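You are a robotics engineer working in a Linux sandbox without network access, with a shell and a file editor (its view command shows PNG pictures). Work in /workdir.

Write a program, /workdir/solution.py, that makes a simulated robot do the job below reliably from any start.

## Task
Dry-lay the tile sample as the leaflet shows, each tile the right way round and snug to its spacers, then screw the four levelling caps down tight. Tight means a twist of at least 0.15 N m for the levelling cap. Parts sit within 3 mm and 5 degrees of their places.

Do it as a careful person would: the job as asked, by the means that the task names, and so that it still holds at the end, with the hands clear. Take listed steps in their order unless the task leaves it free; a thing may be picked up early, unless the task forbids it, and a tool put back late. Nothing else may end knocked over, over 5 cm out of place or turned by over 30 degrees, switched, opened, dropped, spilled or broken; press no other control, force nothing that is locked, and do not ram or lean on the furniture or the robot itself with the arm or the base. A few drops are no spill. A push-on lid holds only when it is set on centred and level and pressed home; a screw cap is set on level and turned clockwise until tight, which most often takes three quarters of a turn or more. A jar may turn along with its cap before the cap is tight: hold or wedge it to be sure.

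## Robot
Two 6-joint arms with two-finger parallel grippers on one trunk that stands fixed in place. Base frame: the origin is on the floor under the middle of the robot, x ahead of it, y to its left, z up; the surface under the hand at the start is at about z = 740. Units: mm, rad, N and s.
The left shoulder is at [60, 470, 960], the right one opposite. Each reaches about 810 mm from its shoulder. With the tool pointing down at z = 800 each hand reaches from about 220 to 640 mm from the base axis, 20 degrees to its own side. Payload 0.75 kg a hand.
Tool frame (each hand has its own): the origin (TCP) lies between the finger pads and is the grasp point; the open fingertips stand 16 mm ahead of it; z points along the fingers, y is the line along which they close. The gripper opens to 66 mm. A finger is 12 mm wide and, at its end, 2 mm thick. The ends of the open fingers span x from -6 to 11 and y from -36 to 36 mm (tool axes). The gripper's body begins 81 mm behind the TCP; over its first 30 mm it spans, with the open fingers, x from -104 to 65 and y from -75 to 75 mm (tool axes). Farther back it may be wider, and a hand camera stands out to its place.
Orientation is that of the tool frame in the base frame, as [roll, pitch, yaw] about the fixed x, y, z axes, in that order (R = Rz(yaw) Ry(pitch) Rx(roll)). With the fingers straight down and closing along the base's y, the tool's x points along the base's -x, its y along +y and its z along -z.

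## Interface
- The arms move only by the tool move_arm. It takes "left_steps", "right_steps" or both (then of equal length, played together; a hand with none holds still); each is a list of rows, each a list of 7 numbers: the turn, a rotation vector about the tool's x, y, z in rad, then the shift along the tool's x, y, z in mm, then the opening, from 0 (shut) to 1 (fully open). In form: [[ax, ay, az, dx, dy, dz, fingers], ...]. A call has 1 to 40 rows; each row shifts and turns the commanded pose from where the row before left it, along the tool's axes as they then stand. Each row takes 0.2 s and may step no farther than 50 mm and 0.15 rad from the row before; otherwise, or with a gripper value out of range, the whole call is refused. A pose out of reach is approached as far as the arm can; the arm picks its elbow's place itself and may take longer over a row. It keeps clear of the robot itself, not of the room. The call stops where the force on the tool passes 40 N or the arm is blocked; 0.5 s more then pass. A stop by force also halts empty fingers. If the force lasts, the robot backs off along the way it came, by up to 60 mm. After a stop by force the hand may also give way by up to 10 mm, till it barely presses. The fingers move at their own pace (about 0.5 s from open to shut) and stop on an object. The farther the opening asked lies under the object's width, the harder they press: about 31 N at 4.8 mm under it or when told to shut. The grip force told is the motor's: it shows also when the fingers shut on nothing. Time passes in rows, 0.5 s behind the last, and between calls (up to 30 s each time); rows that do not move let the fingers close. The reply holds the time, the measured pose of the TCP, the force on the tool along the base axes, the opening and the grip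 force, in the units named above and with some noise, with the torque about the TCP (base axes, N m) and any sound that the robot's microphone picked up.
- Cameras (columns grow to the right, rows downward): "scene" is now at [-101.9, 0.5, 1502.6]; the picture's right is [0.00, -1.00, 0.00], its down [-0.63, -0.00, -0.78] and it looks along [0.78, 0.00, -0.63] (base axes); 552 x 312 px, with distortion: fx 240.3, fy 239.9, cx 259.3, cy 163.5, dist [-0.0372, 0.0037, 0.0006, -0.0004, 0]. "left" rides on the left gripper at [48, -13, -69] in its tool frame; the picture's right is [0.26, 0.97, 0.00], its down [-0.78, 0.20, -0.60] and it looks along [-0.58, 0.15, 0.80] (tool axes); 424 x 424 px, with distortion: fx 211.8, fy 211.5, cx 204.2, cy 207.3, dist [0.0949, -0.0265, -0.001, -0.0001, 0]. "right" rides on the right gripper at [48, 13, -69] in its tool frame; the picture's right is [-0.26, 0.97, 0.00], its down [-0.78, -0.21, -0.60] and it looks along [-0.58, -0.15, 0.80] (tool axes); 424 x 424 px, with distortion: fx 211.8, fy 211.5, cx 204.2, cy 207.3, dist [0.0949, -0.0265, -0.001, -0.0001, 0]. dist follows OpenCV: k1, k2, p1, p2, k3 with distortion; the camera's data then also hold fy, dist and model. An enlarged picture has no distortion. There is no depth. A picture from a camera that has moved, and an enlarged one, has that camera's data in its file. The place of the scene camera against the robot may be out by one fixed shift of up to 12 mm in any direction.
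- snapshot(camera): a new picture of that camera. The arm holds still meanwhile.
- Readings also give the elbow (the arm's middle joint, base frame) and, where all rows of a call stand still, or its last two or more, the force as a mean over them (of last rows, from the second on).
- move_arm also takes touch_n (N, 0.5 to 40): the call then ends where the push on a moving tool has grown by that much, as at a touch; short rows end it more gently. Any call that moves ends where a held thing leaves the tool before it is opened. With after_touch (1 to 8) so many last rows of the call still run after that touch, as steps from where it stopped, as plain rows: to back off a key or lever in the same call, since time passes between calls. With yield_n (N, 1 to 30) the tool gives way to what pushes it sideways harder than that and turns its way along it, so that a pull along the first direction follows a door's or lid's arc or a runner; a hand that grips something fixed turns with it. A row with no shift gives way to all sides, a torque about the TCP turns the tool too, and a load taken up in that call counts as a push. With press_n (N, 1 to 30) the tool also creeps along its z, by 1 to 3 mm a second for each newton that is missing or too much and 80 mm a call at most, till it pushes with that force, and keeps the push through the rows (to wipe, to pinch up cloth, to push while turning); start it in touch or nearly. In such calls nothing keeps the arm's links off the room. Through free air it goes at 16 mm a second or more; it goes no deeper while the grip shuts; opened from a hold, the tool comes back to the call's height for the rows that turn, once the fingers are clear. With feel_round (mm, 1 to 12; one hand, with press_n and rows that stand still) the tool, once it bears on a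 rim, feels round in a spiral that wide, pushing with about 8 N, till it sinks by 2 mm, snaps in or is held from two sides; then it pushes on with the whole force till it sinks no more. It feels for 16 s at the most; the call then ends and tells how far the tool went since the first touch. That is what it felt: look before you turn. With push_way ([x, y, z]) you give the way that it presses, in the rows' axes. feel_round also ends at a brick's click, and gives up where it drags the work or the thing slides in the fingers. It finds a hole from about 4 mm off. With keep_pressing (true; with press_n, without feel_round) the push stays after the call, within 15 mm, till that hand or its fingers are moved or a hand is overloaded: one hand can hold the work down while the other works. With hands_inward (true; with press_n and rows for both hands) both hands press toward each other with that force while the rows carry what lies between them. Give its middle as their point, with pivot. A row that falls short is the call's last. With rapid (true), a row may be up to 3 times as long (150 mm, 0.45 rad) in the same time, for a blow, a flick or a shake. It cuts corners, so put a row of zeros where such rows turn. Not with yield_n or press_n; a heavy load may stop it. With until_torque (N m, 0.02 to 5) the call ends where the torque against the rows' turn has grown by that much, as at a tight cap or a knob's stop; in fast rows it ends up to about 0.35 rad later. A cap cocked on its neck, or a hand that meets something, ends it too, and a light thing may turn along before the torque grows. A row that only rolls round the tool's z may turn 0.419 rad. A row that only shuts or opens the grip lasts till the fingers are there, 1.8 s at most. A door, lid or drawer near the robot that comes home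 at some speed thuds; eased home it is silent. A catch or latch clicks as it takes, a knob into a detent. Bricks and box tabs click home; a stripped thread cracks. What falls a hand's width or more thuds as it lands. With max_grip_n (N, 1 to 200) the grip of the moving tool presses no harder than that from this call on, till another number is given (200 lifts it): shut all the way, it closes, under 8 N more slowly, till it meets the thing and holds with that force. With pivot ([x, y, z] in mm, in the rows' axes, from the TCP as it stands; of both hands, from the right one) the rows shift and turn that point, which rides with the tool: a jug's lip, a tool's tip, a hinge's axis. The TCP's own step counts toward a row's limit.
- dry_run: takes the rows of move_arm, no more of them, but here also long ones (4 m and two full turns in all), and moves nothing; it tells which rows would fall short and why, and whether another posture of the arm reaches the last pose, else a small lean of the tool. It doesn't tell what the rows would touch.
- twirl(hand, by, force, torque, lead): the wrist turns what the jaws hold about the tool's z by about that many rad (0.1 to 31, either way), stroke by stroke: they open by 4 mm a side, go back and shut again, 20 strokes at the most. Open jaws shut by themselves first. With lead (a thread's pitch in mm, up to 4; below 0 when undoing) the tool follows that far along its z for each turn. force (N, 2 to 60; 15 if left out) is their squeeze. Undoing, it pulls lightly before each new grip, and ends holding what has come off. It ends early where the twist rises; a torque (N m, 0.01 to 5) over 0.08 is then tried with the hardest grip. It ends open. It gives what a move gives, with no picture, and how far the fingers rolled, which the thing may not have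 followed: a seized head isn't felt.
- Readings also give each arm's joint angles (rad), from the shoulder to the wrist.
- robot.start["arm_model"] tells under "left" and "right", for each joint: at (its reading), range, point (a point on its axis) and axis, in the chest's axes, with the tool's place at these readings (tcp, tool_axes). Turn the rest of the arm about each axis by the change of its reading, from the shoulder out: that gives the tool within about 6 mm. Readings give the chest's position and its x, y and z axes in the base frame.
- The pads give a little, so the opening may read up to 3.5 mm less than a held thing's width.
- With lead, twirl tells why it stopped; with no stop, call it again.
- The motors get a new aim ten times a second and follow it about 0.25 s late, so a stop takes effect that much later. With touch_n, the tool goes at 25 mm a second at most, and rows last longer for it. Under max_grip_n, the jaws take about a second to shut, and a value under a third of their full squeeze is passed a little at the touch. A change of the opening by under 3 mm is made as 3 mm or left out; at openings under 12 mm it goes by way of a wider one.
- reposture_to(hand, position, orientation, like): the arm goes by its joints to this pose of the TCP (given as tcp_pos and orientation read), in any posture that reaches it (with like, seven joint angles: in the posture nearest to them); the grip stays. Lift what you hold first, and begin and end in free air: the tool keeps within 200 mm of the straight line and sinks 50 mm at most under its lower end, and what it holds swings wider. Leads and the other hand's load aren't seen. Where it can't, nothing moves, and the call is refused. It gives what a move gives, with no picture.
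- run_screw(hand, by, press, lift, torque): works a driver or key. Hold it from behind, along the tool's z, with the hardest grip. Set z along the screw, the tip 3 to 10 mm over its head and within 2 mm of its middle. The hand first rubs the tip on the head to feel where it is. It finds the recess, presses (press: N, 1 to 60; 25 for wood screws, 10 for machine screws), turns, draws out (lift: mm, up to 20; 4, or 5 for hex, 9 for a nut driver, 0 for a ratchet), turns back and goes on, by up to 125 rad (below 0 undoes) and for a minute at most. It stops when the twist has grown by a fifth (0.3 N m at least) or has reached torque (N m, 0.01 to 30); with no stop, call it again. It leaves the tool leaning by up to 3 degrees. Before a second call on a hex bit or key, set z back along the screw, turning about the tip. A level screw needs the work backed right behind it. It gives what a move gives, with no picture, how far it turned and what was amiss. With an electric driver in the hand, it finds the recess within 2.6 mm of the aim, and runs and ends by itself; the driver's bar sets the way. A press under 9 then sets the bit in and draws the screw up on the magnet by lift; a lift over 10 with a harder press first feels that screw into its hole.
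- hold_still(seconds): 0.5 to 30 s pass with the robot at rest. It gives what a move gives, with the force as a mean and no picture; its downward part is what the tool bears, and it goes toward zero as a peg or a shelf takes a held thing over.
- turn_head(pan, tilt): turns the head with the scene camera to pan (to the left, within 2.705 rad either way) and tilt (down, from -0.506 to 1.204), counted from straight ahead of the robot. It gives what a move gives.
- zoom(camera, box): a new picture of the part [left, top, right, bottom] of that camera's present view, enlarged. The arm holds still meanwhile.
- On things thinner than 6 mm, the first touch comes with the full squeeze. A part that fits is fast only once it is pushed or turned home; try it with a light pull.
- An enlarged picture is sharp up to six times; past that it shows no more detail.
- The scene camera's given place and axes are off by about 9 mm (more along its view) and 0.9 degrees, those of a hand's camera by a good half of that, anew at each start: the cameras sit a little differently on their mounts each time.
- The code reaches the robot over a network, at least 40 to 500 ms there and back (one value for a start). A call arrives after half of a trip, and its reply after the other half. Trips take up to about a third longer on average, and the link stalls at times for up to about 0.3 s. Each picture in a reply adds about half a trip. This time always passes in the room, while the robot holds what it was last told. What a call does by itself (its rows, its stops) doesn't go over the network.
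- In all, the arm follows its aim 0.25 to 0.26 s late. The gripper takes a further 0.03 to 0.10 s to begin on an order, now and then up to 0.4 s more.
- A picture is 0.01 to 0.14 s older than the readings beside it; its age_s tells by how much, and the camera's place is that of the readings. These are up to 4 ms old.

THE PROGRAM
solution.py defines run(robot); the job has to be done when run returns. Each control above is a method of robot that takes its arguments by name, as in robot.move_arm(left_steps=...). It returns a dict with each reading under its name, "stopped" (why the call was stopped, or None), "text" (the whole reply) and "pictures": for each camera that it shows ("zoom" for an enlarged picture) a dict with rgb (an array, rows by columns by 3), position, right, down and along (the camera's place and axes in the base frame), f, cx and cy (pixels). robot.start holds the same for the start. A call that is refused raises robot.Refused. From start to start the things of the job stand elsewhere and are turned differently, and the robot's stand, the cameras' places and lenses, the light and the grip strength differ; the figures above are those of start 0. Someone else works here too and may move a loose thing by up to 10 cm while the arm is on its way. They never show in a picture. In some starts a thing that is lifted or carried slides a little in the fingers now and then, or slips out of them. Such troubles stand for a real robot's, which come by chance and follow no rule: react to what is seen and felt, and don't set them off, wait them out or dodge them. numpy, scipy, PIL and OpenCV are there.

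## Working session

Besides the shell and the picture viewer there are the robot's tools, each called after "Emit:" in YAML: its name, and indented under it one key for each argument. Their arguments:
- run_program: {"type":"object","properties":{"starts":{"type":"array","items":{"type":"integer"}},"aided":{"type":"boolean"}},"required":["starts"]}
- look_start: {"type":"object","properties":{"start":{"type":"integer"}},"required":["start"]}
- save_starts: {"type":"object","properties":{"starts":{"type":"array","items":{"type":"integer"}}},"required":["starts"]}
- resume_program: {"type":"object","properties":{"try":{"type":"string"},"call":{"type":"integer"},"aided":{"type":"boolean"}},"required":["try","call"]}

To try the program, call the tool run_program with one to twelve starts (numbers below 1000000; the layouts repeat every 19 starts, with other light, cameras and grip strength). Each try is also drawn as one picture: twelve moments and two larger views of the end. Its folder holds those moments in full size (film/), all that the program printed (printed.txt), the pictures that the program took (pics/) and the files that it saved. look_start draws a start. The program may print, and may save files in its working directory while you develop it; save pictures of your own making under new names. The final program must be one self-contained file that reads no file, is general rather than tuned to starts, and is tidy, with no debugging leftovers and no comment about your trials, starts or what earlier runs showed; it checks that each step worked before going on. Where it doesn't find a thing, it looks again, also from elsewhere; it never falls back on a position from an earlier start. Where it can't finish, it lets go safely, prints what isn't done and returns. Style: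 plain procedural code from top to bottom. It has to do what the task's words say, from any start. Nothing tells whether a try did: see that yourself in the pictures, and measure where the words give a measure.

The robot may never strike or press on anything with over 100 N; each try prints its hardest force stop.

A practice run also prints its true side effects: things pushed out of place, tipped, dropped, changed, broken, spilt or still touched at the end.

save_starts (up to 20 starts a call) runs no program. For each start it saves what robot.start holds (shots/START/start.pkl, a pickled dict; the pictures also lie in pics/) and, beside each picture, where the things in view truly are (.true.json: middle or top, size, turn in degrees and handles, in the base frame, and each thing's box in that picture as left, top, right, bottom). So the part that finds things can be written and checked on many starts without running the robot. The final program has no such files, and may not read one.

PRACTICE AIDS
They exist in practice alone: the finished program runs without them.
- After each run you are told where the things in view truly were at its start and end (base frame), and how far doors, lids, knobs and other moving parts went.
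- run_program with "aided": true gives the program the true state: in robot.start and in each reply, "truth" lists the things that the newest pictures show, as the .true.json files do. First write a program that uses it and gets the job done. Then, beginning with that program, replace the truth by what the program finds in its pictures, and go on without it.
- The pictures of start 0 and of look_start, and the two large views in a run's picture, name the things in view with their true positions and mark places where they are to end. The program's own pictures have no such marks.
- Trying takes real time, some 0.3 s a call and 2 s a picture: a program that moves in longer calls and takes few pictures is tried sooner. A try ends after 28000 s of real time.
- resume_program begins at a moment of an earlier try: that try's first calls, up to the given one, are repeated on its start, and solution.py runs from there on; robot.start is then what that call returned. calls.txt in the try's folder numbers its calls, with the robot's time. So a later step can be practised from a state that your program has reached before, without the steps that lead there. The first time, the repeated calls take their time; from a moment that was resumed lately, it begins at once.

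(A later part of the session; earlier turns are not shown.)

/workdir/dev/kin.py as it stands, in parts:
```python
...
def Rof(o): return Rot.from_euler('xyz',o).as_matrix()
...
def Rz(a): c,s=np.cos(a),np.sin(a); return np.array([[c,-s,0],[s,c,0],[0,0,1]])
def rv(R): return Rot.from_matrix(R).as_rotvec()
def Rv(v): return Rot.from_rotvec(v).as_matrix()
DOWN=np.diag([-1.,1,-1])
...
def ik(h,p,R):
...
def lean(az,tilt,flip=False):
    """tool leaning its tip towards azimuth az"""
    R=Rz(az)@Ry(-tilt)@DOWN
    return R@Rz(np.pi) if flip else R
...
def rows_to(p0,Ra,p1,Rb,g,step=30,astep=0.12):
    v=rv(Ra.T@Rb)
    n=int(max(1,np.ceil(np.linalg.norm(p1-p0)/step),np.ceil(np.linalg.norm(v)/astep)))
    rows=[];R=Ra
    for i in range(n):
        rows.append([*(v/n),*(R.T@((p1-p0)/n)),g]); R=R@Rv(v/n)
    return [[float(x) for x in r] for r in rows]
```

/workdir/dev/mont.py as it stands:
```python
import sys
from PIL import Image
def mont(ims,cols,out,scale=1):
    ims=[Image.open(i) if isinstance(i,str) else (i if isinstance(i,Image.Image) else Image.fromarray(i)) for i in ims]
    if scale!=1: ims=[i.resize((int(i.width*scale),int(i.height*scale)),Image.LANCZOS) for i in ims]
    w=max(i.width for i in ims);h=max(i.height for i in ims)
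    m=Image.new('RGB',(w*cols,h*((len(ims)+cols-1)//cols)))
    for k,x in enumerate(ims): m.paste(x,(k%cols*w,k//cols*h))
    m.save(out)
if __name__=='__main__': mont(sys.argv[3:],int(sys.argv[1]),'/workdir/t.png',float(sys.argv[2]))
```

View /workdir/t.png

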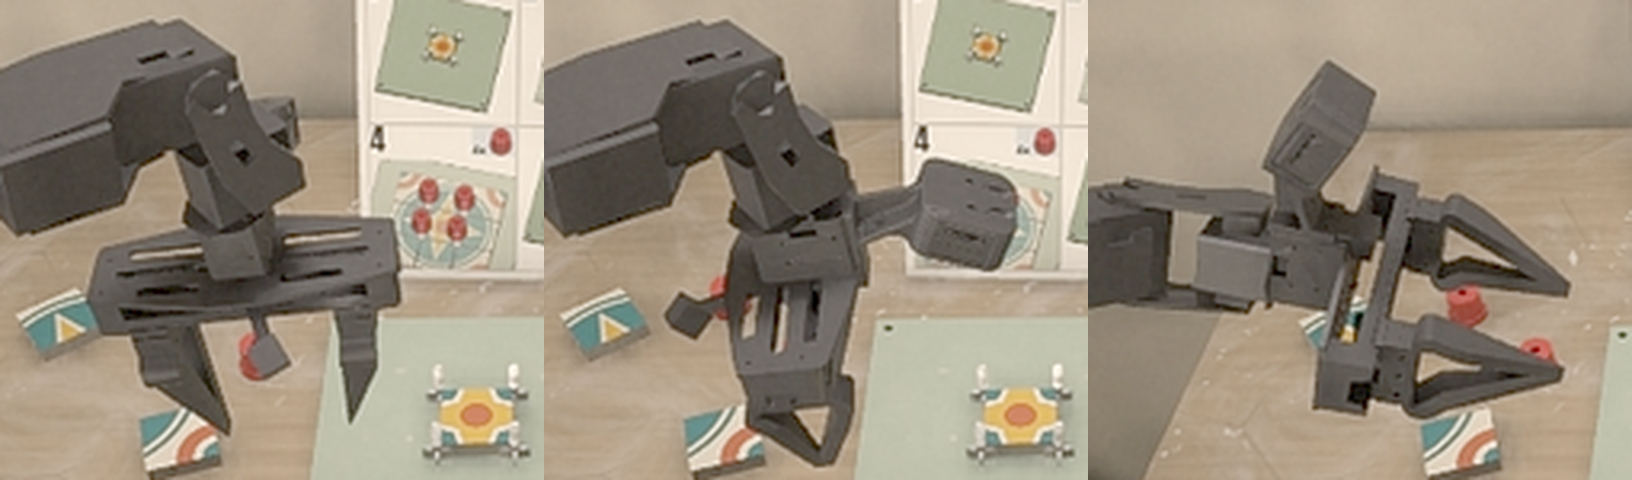

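View /workdir/t2.png

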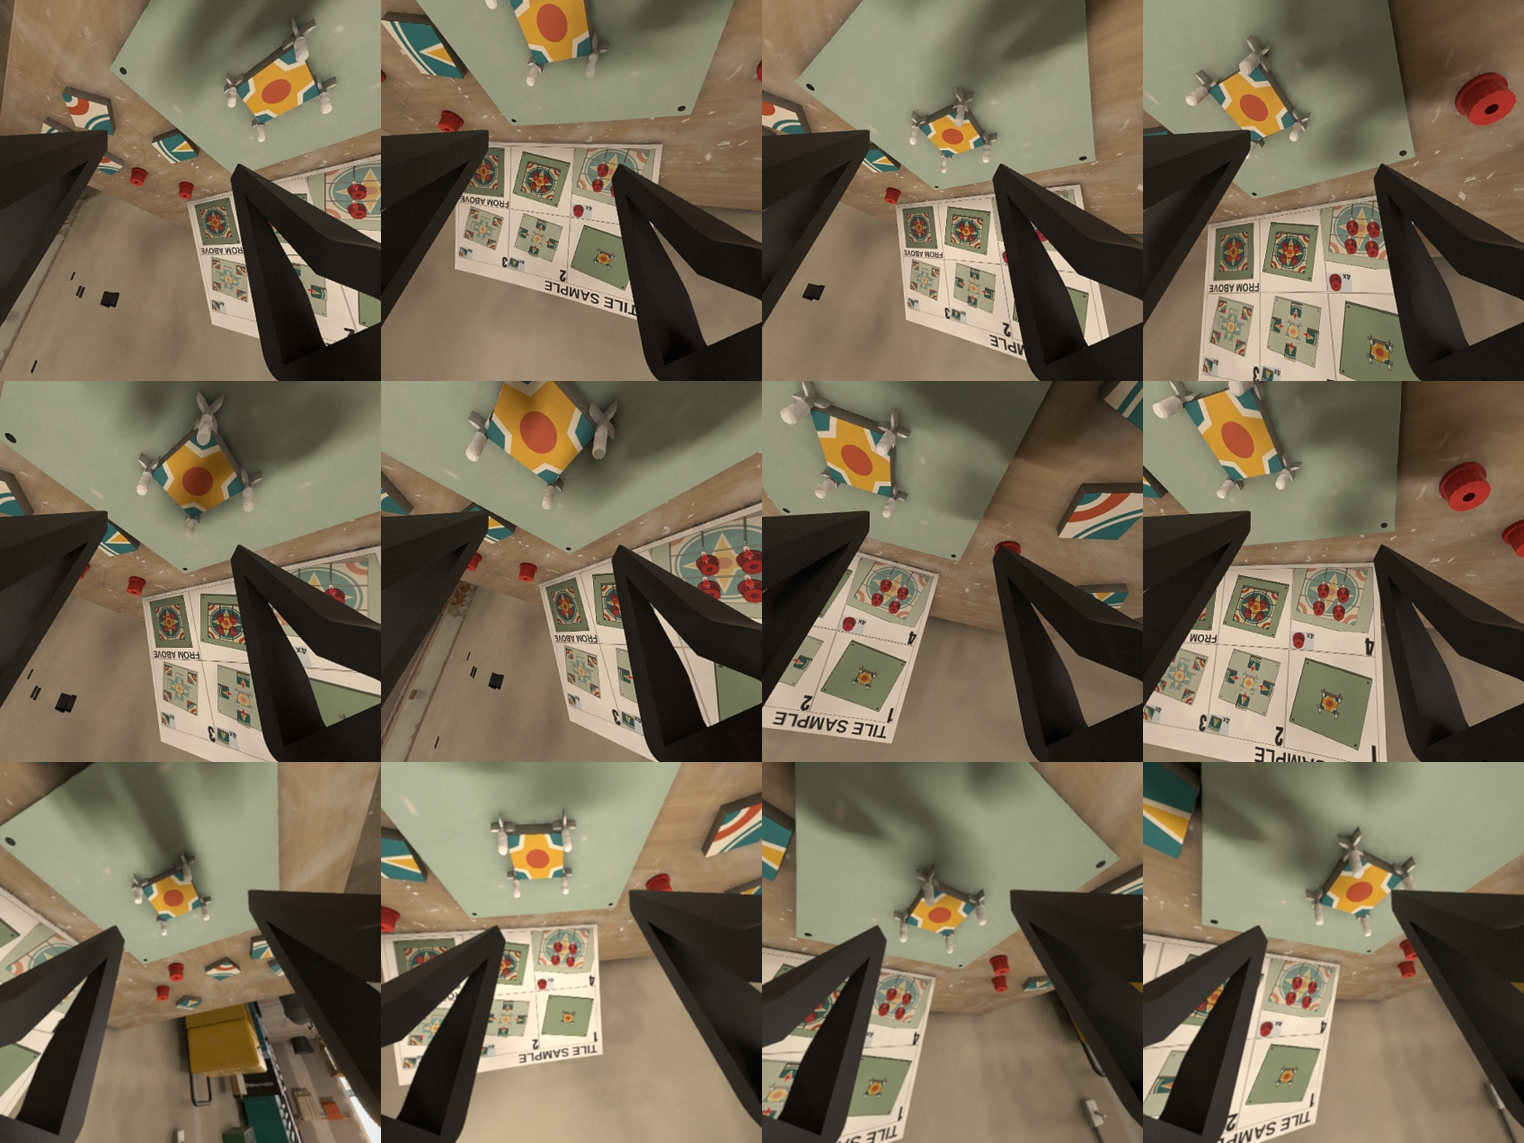

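```bash
cd /workdir; cat > dev/ex.py <<'E'
def setup(robot):
    st=robot.start
    cmd={h:(np.array(st[h+'_tcp_pos']),Rof(st[h+'_orientation'])) for h in ('left','right')}
    log=[];last={}
    def go(h,p,R,g=1,**kw):
        p=np.array(p,float)
        qc,d=ik(h,p,R)
        if d>600: print('skip',p,d); return False
        r=robot.move_arm(**{h+'_steps':rows_to(*cmd[h],p,R,g,**kw)})
        cmd[h]=(p,R);last['r']=r
        log.append(('move',h,p,R,g,{k:v for k,v in r.items() if k!='truth'}))
        return r
    def pic(c,box=None):
        r=robot.snapshot(camera=c) if box is None else robot.zoom(camera=c,box=[int(b) for b in box])
        log.append(('pic',c,box,list(r['pictures'].values())[0]))
        return log[-1][3]
    def at(c,P,half):
        p=pic(c);v=np.array(P)-p['position'];z=v@p['along']
        u=p['cx']+p['f']*(v@p['right'])/z;w=p['cy']+p['f']*(v@p['down'])/z;k=half*p['f']/z
        H,W=p['rgb'].shape[:2]
        return pic(c,[max(0,u-k),max(0,w-k),min(W,u+k),min(H,w+k)])
    return cmd,log,go,pic,at
rad=np.radians
E
cat > dev/e3.py <<'E'
def run(robot):
    cmd,log,go,pic,at=setup(robot)
    go('right',[300,-330,1000],DOWN)
    h='left'
    go(h,[440,218,860],lean(0,rad(-15)));at(h,[435,218,756],55)
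    go(h,[410,310,860],lean(0,rad(-15)));at(h,[401,310,756],55)
    go(h,[545,30,880],lean(rad(-45),rad(22)));at(h,[546,22,766],65)
    go(h,[490,70,830],lean(rad(-45),rad(15)));at(h,[546,22,766],65);at(h,[515,52,770],30)
    go(h,[470,50,790],lean(rad(-10),rad(15)));at(h,[515,52,770],35);at(h,[515,-9,770],35)
    go(h,[470,50,860],lean(rad(-10),rad(15)))
    go(h,[590,230,800],lean(rad(-30),rad(10)));at(h,[625,209,754],35)
    go(h,[470,70,860],lean(rad(-10),rad(15)))
    go(h,[450,70,800],lean(rad(-10),rad(15)))
    for g in (1,0.85,0.65,0.45,0.2,0):
        r=go(h,[450,70,800],lean(rad(-10),rad(15)),g);r=robot.hold_still(seconds=0.5);print(g,r['left_grip_width']);pic(h,[60,90,360,390])
    go(h,[400,100,1000],DOWN)
    robot.turn_head(pan=0,tilt=0.6)
    go(h,[380,40,1170],lean(rad(-90),rad(80)));at('scene',cmd[h][0]+[0,40,0],75)
    go(h,[380,40,1170],lean(rad(-90),rad(80))@Rz(rad(-55)));at('scene',cmd[h][0]+[0,40,0],75)
    go(h,[380,40,1170],lean(rad(-90),rad(80))@Rz(rad(35)));at('scene',cmd[h][0]+[0,40,0],75)
    pickle.dump(log,open('log.pkl','wb'))
E
cat dev/kin.py dev/ex.py dev/e3.py > solution.py
```

```text
(no output)
```

Emit:
run_program:
  starts: [0]
  aided: true

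```text
start 0: the program ran to its end; ended at 65 s after 55 calls; force stops 0; side effects: none; picture: runs/005_start0/film.png
truly, at the start (base frame, mm): edge tile middle [435.0, 218.0, 748.0], turned 168.0 degrees; corner tile middle [401.0, 310.0, 748.0], turned 108.0 degrees; edge tile middle [408.0, -304.0, 748.0], turned 94.0 degrees; corner tile middle [421.0, -198.0, 748.0], turned 124.0 degrees; edge tile middle [672.0, 394.0, 748.0], turned -53.0 degrees; corner tile middle [533.0, 260.0, 748.0], turned -163.0 degrees; edge tile middle [546.0, -146.0, 748.0], turned 166.0 degrees; corner tile middle [488.0, -306.0, 748.0], turned 93.0 degrees; levelling cap middle [700.0, 286.0, 754.0], turned -130.0 degrees; levelling cap middle [625.0, 209.0, 754.0], turned 114.0 degrees; levelling cap middle [558.0, -285.0, 754.0], turned 114.0 degrees; levelling cap middle [657.0, -233.0, 754.0], turned -34.0 degrees
truly, at the end (base frame, mm): edge tile middle [435.0, 218.0, 748.0], turned 168.0 degrees; corner tile middle [401.0, 310.0, 748.0], turned 108.0 degrees; edge tile middle [408.0, -304.0, 748.0], turned 94.0 degrees; corner tile middle [421.0, -198.0, 748.0], turned 124.0 degrees; edge tile middle [672.0, 394.0, 748.0], turned -53.0 degrees; corner tile middle [533.0, 260.0, 748.0], turned -163.0 degrees; edge tile middle [546.0, -146.0, 748.0], turned 166.0 degrees; corner tile middle [488.0, -306.0, 748.0], turned 93.0 degrees; levelling cap middle [700.0, 286.0, 754.0], turned -130.0 degrees; levelling cap middle [625.0, 209.0, 754.0], turned 114.0 degrees; levelling cap middle [558.0, -285.0, 754.0], turned 114.0 degrees; levelling cap middle [657.0, -233.0, 754.0], turned -34.0 degrees
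1 66.0
0.85 56.0
0.65 43.0
0.45 30.0
0.2 13.0
0 0.0
```

```bash
cd /workdir/runs/005_start0; ls pics/*zoom*png | tr '\n' ' '; python3 ../../dev/mont.py 4 1 $(ls pics/*zoom*png | sed -n 1,8p); cp /workdir/t.png /workdir/t1.png; python3 -c "
from PIL import Image
import sys,glob; sys.path.insert(0,'/workdir')
from dev.mont import mont
g=lambda i:i.point(lambda v:int(255*(v/255)**0.55))
mont([g(Image.open(f)) for f in sorted(glob.glob('pics/*zoom*png'))[8:]],3,'/workdir/t2.png',1)
"
```

```text
pics/004_zoom.png pics/008_zoom.png pics/012_zoom.png pics/015_zoom.png pics/017_zoom.png pics/021_zoom.png pics/023_zoom.png pics/028_zoom.png pics/034_zoom.png pics/037_zoom.png pics/041_zoom.png pics/044_zoom.png pics/048_zoom.png pics/051_zoom.png pics/058_zoom.png pics/061_zoom.png pics/064_zoom.png 
```

View /workdir/t1.png

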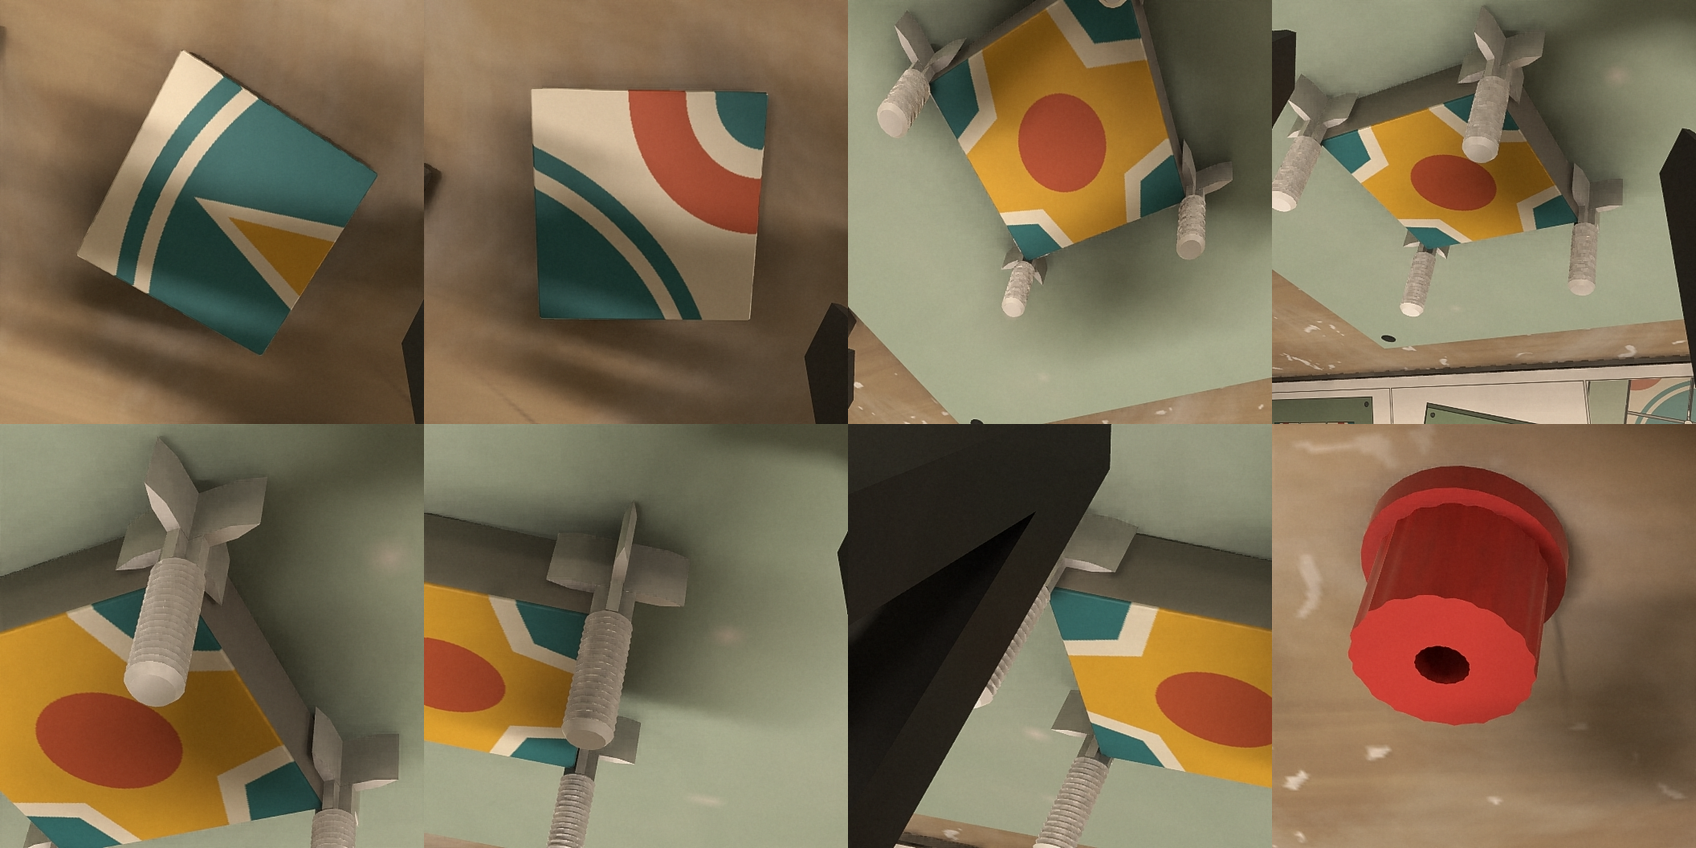

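View /workdir/t2.png

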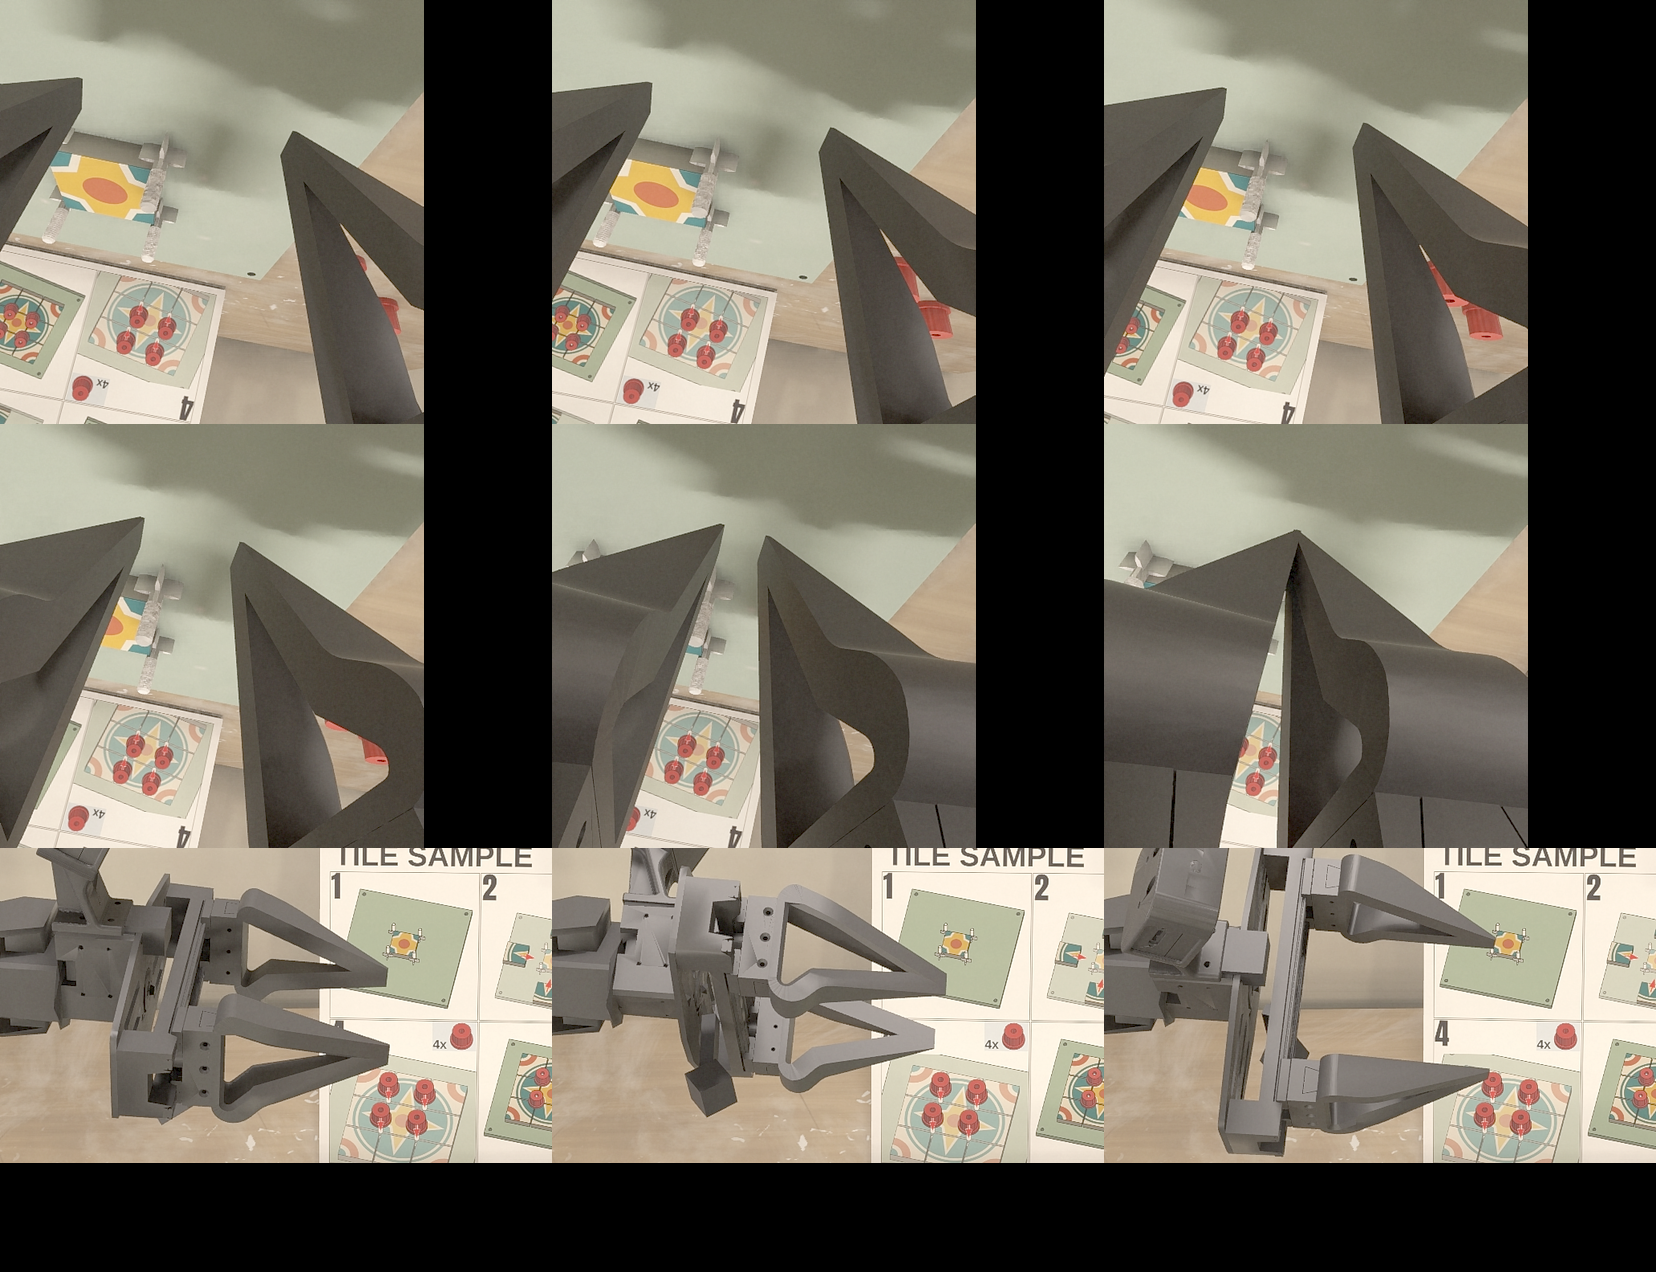

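```bash
cd /workdir; cat > dev/q2.py <<'E'
from dev.kin import *
import cv2
from dev.mont import mont
log=pickle.load(open('runs/005_start0/log.pkl','rb'))
Z=[l[3] for l in log if l[0]=='pic' and l[2] is not None]
out=[]
# image corners -> model
for p,c in [(Z[0],[(183,50.5),(377,174.5),(262,354),(77.5,255.5)]),(Z[1],[(107,89),(343,93),(326.5,320),(115.5,317.5)])]:
    c=np.array(c,np.float32)
    m=np.array([(-29,29),(29,29),(29,-29),(-29,-29)],np.float32)
    H=cv2.getPerspectiveTransform(c,(m*[1,-1]*8+256).astype(np.float32))
    out.append(cv2.warpPerspective(p['rgb'],H,(513,513),flags=cv2.INTER_CUBIC))
    K=np.array([[p['f'],0,p['cx']],[0,p['f'],p['cy']],[0,0,1]])
    ok,r,t=cv2.solvePnP(np.c_[m,np.zeros(4)].astype(float),c.astype(float),K,None,flags=cv2.SOLVEPNP_IPPE)
    C=np.c_[p['right'],p['down'],p['along']]
    print(p['position']+C@t.ravel(),Rot.from_matrix(C@Rv(r.ravel())).as_euler('xyz',degrees=True))
p=Z[3];c=np.array([(1320-1272,136),(1494-1272,80),(1584-1272,223),(1428-1272,252)],np.float32)
H=cv2.getPerspectiveTransform(c,(m*[1,-1]*8+256).astype(np.float32))
out.append(cv2.warpPerspective(p['rgb'],H,(513,513),flags=cv2.INTER_CUBIC))
for o in out:
    for k in range(16,513,40):
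        o[k,::4]=0;o[::4,k]=0
mont(out,3,'t.png')
E
python3 -m dev.q2
```

```text
[436.28 222.22 751.06] [ 1.6  -0.48 73.92]
[401.43 312.84 753.03] [  2.06  -4.13 103.52]
```

View /workdir/t.png

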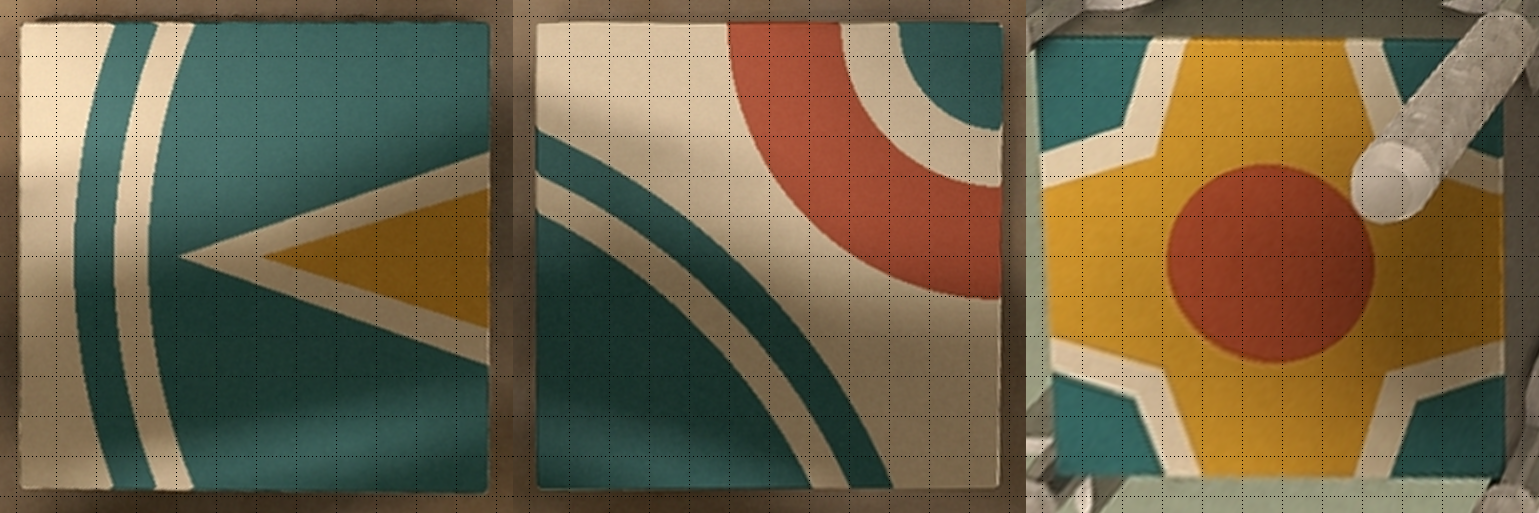

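```bash
cd /workdir; cat > dev/vis.py <<'E'
from dev.kin import *
import cv2
from scipy.ndimage import map_coordinates, gaussian_filter1d
from scipy.optimize import least_squares
COL={'teal':(66,110,102),'cream':(215,190,155),'yellow':(205,150,45),'red':(175,80,52),'board':(150,158,130),'screw':(48,46,42),'wood':(140,108,78),'side':(70,76,58)}
LOG={k:np.log(np.array(v)+8.) for k,v in COL.items()}
def T(R=np.eye(3),p=(0,0,0)):
    M=np.eye(4);M[:3,:3]=R;M[:3,3]=p;return M
def dT(v): return T(Rv(v[3:6]),v[:3])
inv=np.linalg.inv
def tf(M,P): return P@M[:3,:3].T+M[:3,3]
def campose(p):
    u,s,v=np.linalg.svd(np.c_[p['right'],p['down'],p['along']]);return T(u@v,p['position'])
def project(p,C):
    z=np.maximum(C[...,2],1e-3);x=C[...,0]/z;y=C[...,1]/z
    if 'dist' in p:
        k1,k2,p1,p2,k3=p['dist'];r2=np.minimum(x*x+y*y,3.0);g=1+r2*(k1+r2*(k2+r2*k3))
        x,y=x*g+2*p1*x*y+p2*(r2+2*x*x),y*g+p1*(r2+2*y*y)+2*p2*x*y
    return np.stack([p['cx']+p['f']*x,p['cy']+p.get('fy',p['f'])*y],-1)
def line(a,b,ca,cb,n):
    a,b=np.array(a,float),np.array(b,float);t=(np.arange(n)+.5)[:,None]/n;d=(b-a)/np.linalg.norm(b-a)
    return np.c_[a+t*(b-a),np.tile([-d[1],d[0],0],(n,1)),np.tile(LOG[cb]-LOG[ca],(n,1))]  # cb is on the left
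def arc(c,r,a0,a1,cin,cout,n):
    a=np.radians(a0+(a1-a0)*(np.arange(n)+.5)/n);d=np.c_[np.cos(a),np.sin(a),0*a]
    return np.c_[np.array(c)+r*d,d,np.tile(LOG[cout]-LOG[cin],(n,1))]
def turned(E,k):
    R=Rz(k*np.pi/2);return np.c_[E[:,:3]@R.T,E[:,3:6]@R.T,E[:,6:]]
def mirrored(E): return E*[1,-1,1,1,-1,1,1,1,1]
PAR=dict(P=61.,r1=74.3,r2=78.8,r3=83.7,tc=70.8,ty=60.5,kc=17.5,ky=14.,r0=12.5,cc=29.,c1=13.2,c2=20.5,c3=34.5,B=128.,S=118.,sr=4.,)
def models(m):
    P=m['P']
    star=lambda o,a,b,n:np.vstack([line((x0-o,k*(t-x0)/(t-k),0),(x1-o,k*(t-x1)/(t-k),0),ci,co,n) for t,k,ci,co in [(m['tc'],m['kc'],'cream','teal'),(m['ty'],m['ky'],'yellow','cream')] for x0,x1 in [(a(t,k),b(t,k))]])
    s=star(P,lambda t,k:P-27.5,lambda t,k:t-5,12)
    rings=[(m['r1'],'teal','cream'),(m['r2'],'cream','teal'),(m['r3'],'teal','cream')]
    edge=np.vstack([s,mirrored(s)]+[arc((-P,0,0),r,-18.5,18.5,a,b,20) for r,a,b in rings])
    cc=m['cc']
    corner=np.vstack([arc((-P,-P,0),r,27,63,a,b,18) for r,a,b in rings]+[arc((cc,cc,0),r,188,262,a,b,n) for r,a,b,n in [(m['c1'],'teal','cream',10),(m['c2'],'cream','red',14),(m['c3'],'red','cream',22)]])
    s=star(0,lambda t,k:k+1.5,lambda t,k:27.5,6);s=np.vstack([s,mirrored(s)])
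    B=m['B']
    q=np.vstack([s,arc((0,0,0),m['r0'],0,90,'red','yellow',8),arc((m['S'],m['S'],-16+m.get('sz',0)),m['sr'],0,360,'screw','board',10),line((-B+4,B,-16),(B-4,B,-16),'board','wood',30)])
    return edge,corner,np.vstack([turned(q,k) for k in range(4)])
def logimg(p):
    if 'log' not in p: p['log']=np.log(p['rgb'].astype(np.float32)+8)
    return p['log']
def search(p,C,N,D,reach,w=1.5):
    """C points, N in-plane normals (camera frame), D expected log step."""
    uv=project(p,C[:,:3]);n=N
    a=project(p,C+0.1*N)-uv
    return uv,a
def measure(p,M,E,reach,w=1.5):
    C=tf(M,E[:,:3]);N=E[:,3:6]@M[:3,:3].T;Tn=np.cross([0,0,1],E[:,3:6])@M[:3,:3].T
    uv=project(p,C);t=project(p,C+.1*Tn)-uv;a=project(p,C+.1*N)-uv
    t/=np.linalg.norm(t,axis=1,keepdims=True)+1e-12;n=np.c_[-t[:,1],t[:,0]];n*=np.sign((n*a).sum(1))[:,None]
    s=np.arange(-2*(reach+4),2*(reach+4)+1)/2
    H,W=p['rgb'].shape[:2]
    prof=0
    for o in (-1,0,1):
        g=(uv[:,None]+s[None,:,None]*n[:,None]+o*t[:,None]).astype(np.float32)
        prof=prof+cv2.remap(p['rgb'].astype(np.float32),g[...,0],g[...,1],cv2.INTER_LINEAR,borderMode=cv2.BORDER_REPLICATE)/3
    L=np.log(prof+8);k=3
    d=np.zeros_like(L);d[:,k:-k]=L[:,2*k:]-L[:,:-2*k]
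    D=E[:,6:9];mag=np.linalg.norm(D,axis=1)[:,None];along=(d*D[:,None]).sum(2)/mag
    cos=along/(np.linalg.norm(d,axis=2)+1e-6)
    lin=(gaussian_filter1d(prof,1.5,axis=1,order=1)*D[:,None]).sum(2)
    peak=np.zeros(lin.shape,bool);peak[:,1:-1]=(lin[:,1:-1]>lin[:,:-2])&(lin[:,1:-1]>=lin[:,2:])
    ok=peak&(cos>0.9)&(along>0.3*mag)&(along<1.8*mag)&(abs(s)<=reach)
    sc=np.where(ok,np.minimum(along/mag,.7)-0.3*abs(s)/reach,-9);j=sc.argmax(1).clip(1,len(s)-2);i=np.arange(len(j))
    l,c,r=lin[i,j-1],lin[i,j],lin[i,j+1];off=s[j]+0.25*(l-r)/np.minimum(l-2*c+r,-1e-6)
    q=uv+off[:,None]*n
    good=ok[i,j]&(C[:,2]>10)&(q[:,0]>3)&(q[:,0]<W-4)&(q[:,1]>3)&(q[:,1]<H-4)&(C[:,0]**2+C[:,1]**2<2.5*C[:,2]**2)
    return good,q,n,d[i,j]
def fit(p,M,E,reaches=(8,4,2,2),sig=(30,30,30,.2,.2,.2)):
    x=np.zeros(6);sig=np.array(sig)
    for reach in reaches:
        g,q,n,d=measure(p,M@dT(x),E,reach)
        f=lambda x:np.r_[((project(p,tf(M@dT(x),E[g,:3]))-q[g])*n[g]).sum(1),x/sig*.3]
        r=least_squares(f,x,loss='cauchy',f_scale=reach/5,x_scale=sig,max_nfev=20);x=r.x
    e=r.fun[:-6]
    return M@dT(x),(g,q,n,d,e)
def draw(p,M,E,info=None,k=2):
    im=cv2.resize(p['rgb'],None,fx=k,fy=k,interpolation=cv2.INTER_CUBIC)
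    uv=project(p,tf(M,E[:,:3]))
    for i,u in enumerate(uv):
        if abs(u).max()<2000: cv2.circle(im,tuple(int(round(v)) for v in (u+.5)*k-.5),1,(0,0,255) if info is None or info[0][i] else (255,0,255),-1)
    return im
def red_spot(p,W,M):
    """shift the camera pose so that the centre dot matches"""
    L=logimg(p);a=L[...,0]-L[...,1];b=L[...,1]-L[...,2]
    m=((b>0.8)&(p['rgb'][...,0]>90)).astype(np.uint8)
    n,lab,st,c=cv2.connectedComponentsWithStats(m);k=1+st[1:,4].argmax()
    hull=cv2.convexHull(np.argwhere(lab==k)[:,::-1].astype(np.int32));h=np.zeros_like(m);cv2.fillConvexPoly(h,hull,1)
    yy,xx=np.nonzero((h>0)&(a>0.55)&(b<0.7));u=np.array([xx.mean(),yy.mean()])
    for i in range(4):
        e=u-project(p,M[:3,3]);M=T(Rv([-e[1]/p['f']*.8,e[0]/p['f']*.8,0]))@M
    return M
E
cat > dev/q3.py <<'E'
from dev.vis import *
from dev.mont import mont
log=pickle.load(open('runs/004_start0/log.pkl','rb'))
Z=[l[3] for l in log if l[0]=='pic']
edge,corner,board=models(PAR)
W=T(Rz(rad:=np.radians(-2)),(546,22,766));out=[]
for p in [Z[0],Z[1],Z[5],Z[7]]:
    M=red_spot(p,W,inv(campose(p))@W)
    M,info=fit(p,M,board,(12,8,4,2,2));out.append(draw(p,M,board,info,1.4));print(info[0].sum(),np.median(abs(info[4])),(campose(p)@M)[:3,3],np.degrees(rv((campose(p)@M)[:3,:3])))
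mont(out,2,'t.png')
E
python3 -m dev.q3
```

```text
219 0.1144039093061458 [514.37   9.85 787.68] [-1.15  0.12 -0.2 ]
176 0.16836248901459291 [514.06   9.52 787.66] [-1.16  0.21 -0.22]
153 0.1385788906226415 [539.72  22.2  766.76] [ 4.01 -0.8  -4.1 ]
195 0.12257292349508316 [531.63  19.91 760.34] [ 3.96 -0.17 -4.59]
```

View /workdir/t.png

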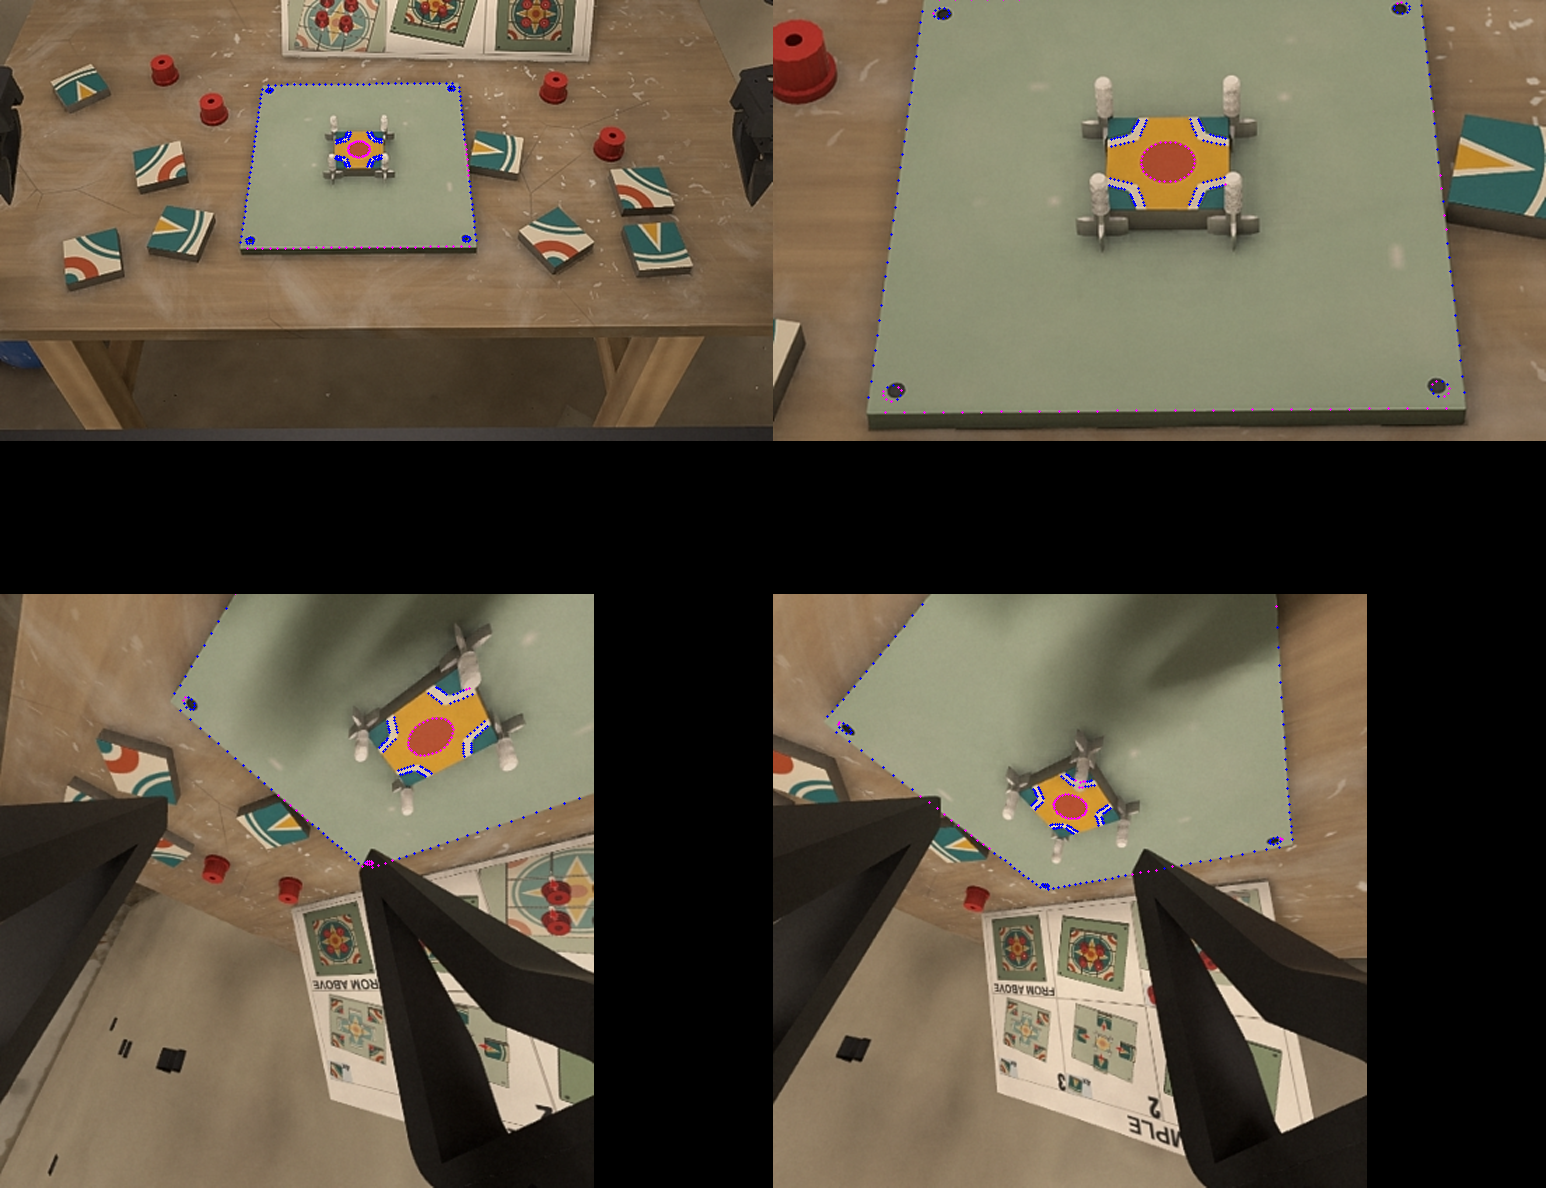

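```bash
cd /workdir; cat > dev/q4.py <<'E'
from dev.vis import *
import dev.vis as V
log=pickle.load(open('runs/005_start0/log.pkl','rb'))
Z=[l[3] for l in log if l[0]=='pic' and l[2] is not None]
for i,pts in [(0,dict(cream=(150,130),teal=(300,160),yellow=(300,255))),(1,dict(cream=(180,120),teal=(150,270),red=(250,160))),(2,dict(red=(215,140),yellow=(170,200),teal=(180,240),cream=(272,195),board=(80,250)))]:
    print({k:Z[i]['rgb'][v[1]-2:v[1]+3,v[0]-2:v[0]+3].mean((0,1)).round() for k,v in pts.items()})
log4=pickle.load(open('runs/004_start0/log.pkl','rb'))
Z4=[l[3] for l in log4 if l[0]=='pic']
V.LOG['red']=np.log(np.array([170,78,48])+8.);V.LOG['yellow']=np.log(np.array([208,148,42])+8.)
par=dict(PAR,B=130.,sz=0.3)
def mods(m):
    e,c,b=models(m)
    o=line((-7,29,0),(7,29,0),'yellow','board',6);o2=line((-7,29,0),(7,29,0),'yellow','side',6)
    b=np.vstack([b]+[turned(o,k) for k in range(4)]+[turned(o2,k) for k in range(4)])
    e=np.vstack([e,line((29,-25,0),(29,25,0),'wood','cream',20),line((-25,29,0),(5,29,0),'teal','wood',10),mirrored(line((-25,29,0),(5,29,0),'teal','wood',10)),line((-29,-26,0),(-29,-15,0),'teal','wood',6),line((-29,15,0),(-29,26,0),'teal','wood',6),line((-29,-7,0),(-29,7,0),'yellow','wood',6)])
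    c=np.vstack([c,line((-29,-27,0),(-29,-2,0),'teal','wood',8),line((-2,-29,0),(-27,-29,0),'teal','wood',8),line((-27,29,0),(-8,29,0),'cream','wood',8),line((29,-8,0),(29,-27,0),'cream','wood',8),line((18,29,0),(27,29,0),'teal','wood',5),line((29,27,0),(29,18,0),'teal','wood',5)])
    return e,c,b
ms=mods(par);items=[]
W=T(Rz(np.radians(-2)),(546,22,766))
for p in Z4[:2]+Z4[5:27:2]+Z4[28:50:3]+Z[2:4]:
    M=red_spot(p,W,inv(campose(p))@W);M,info=fit(p,M,ms[2],(14,8,4,2,2))
    if info[0].sum()>130 and np.median(abs(info[4]))<.35: items.append([p,2,M])
for k,p,c in [(0,Z[0],[(262,354),(77.5,255.5),(183,50.5),(377,174.5)]),(1,Z[1],[(107,89),(343,93),(326.5,320),(115.5,317.5)])]:
    m=np.array([(-29,29,0),(29,29,0),(29,-29,0),(-29,-29,0)],float)
    K=np.array([[p['f'],0,p['cx']],[0,p['f'],p['cy']],[0,0,1]])
    ok,r,t=cv2.solvePnP(m,np.array(c,float),K,None,flags=cv2.SOLVEPNP_IPPE);items.append([p,k,T(Rv(r.ravel()),t.ravel())])
keys=list(par);print(len(items))
for it in range(2):
    ms=mods(par);meas=[measure(p,M,ms[k],3) for p,k,M in items]
    def f(x):
        ms=mods(dict(zip(keys,x)));out=[(x[:len(keys)]-list(par.values()))*.02]
        for i,((p,k,M),(g,q,n,d)) in enumerate(zip(items,meas)):
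            out.append(((project(p,tf(M@dT(x[len(keys)+6*i:][:6]),ms[k][g,:3]))-q[g])*n[g]).sum(1))
        return np.concatenate(out)
    r=least_squares(f,np.r_[list(par.values()),np.zeros(6*len(items))],loss='soft_l1',f_scale=.3,x_scale='jac',max_nfev=12)
    par=dict(zip(keys,r.x))
    for i,x in enumerate(items): x[2]=x[2]@dT(r.x[len(keys)+6*i:][:6])
    print({k:round(float(v),2) for k,v in par.items()},np.median(abs(r.fun)))
print([int(m[0].sum()) for m in meas])
for p,k,M in items[:2]+items[-2:]: print((campose(p)@M)[:3,3],np.degrees(rv((campose(p)@M)[:3,:3])))
E
time python3 -m dev.q4
```

```text
{'cream': array([207., 183., 152.]), 'teal': array([ 66., 103.,  98.]), 'yellow': array([113.,  75.,  17.])}
{'cream': array([214., 191., 160.]), 'teal': array([25., 49., 42.]), 'red': array([166.,  81.,  56.])}
{'red': array([160.,  73.,  47.]), 'yellow': array([220., 159.,  55.]), 'teal': array([ 58., 102.,  96.]), 'cream': array([166., 117.,  37.]), 'board': array([168., 170., 141.])}
19
{'P': 61.16, 'r1': 74.33, 'r2': 78.6, 'r3': 83.63, 'tc': 70.63, 'ty': 60.64, 'kc': 18.02, 'ky': 14.09, 'r0': 13.15, 'cc': 29.21, 'c1': 13.21, 'c2': 20.26, 'c3': 34.22, 'B': 129.89, 'S': 118.23, 'sr': 3.79, 'sz': 0.36} 0.08932010528873258
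{'P': 61.12, 'r1': 74.09, 'r2': 78.35, 'r3': 83.36, 'tc': 70.34, 'ty': 60.29, 'kc': 18.1, 'ky': 14.17, 'r0': 13.19, 'cc': 29.08, 'c1': 13.19, 'c2': 20.28, 'c3': 34.27, 'B': 130.23, 'S': 118.56, 'sr': 3.8, 'sz': 0.35} 0.08271599057462112
[237, 207, 173, 221, 177, 174, 190, 187, 184, 135, 211, 199, 184, 167, 162, 184, 187, 140, 130]
[524.86  10.04 775.65] [-1.17  0.07 -0.21]
[525.03   9.68 775.23] [-1.16  0.08 -0.23]
[435.92 221.71 752.73] [   0.49    2.86 -106.32]
[401.25 312.72 753.91] [  3.8   -1.02 103.36]/workdir/dev/vis.py:92: RuntimeWarning: Mean of empty slice.
  yy,xx=np.nonzero((h>0)&(a>0.55)&(b<0.7));u=np.array([xx.mean(),yy.mean()])
numpy/_core/_methods.py:144: RuntimeWarning: invalid value encountered in scalar divide
  ret = ret.dtype.type(ret / rcount)

real	0m6.647s
user	0m8.097s
sys	0m0.235s
```

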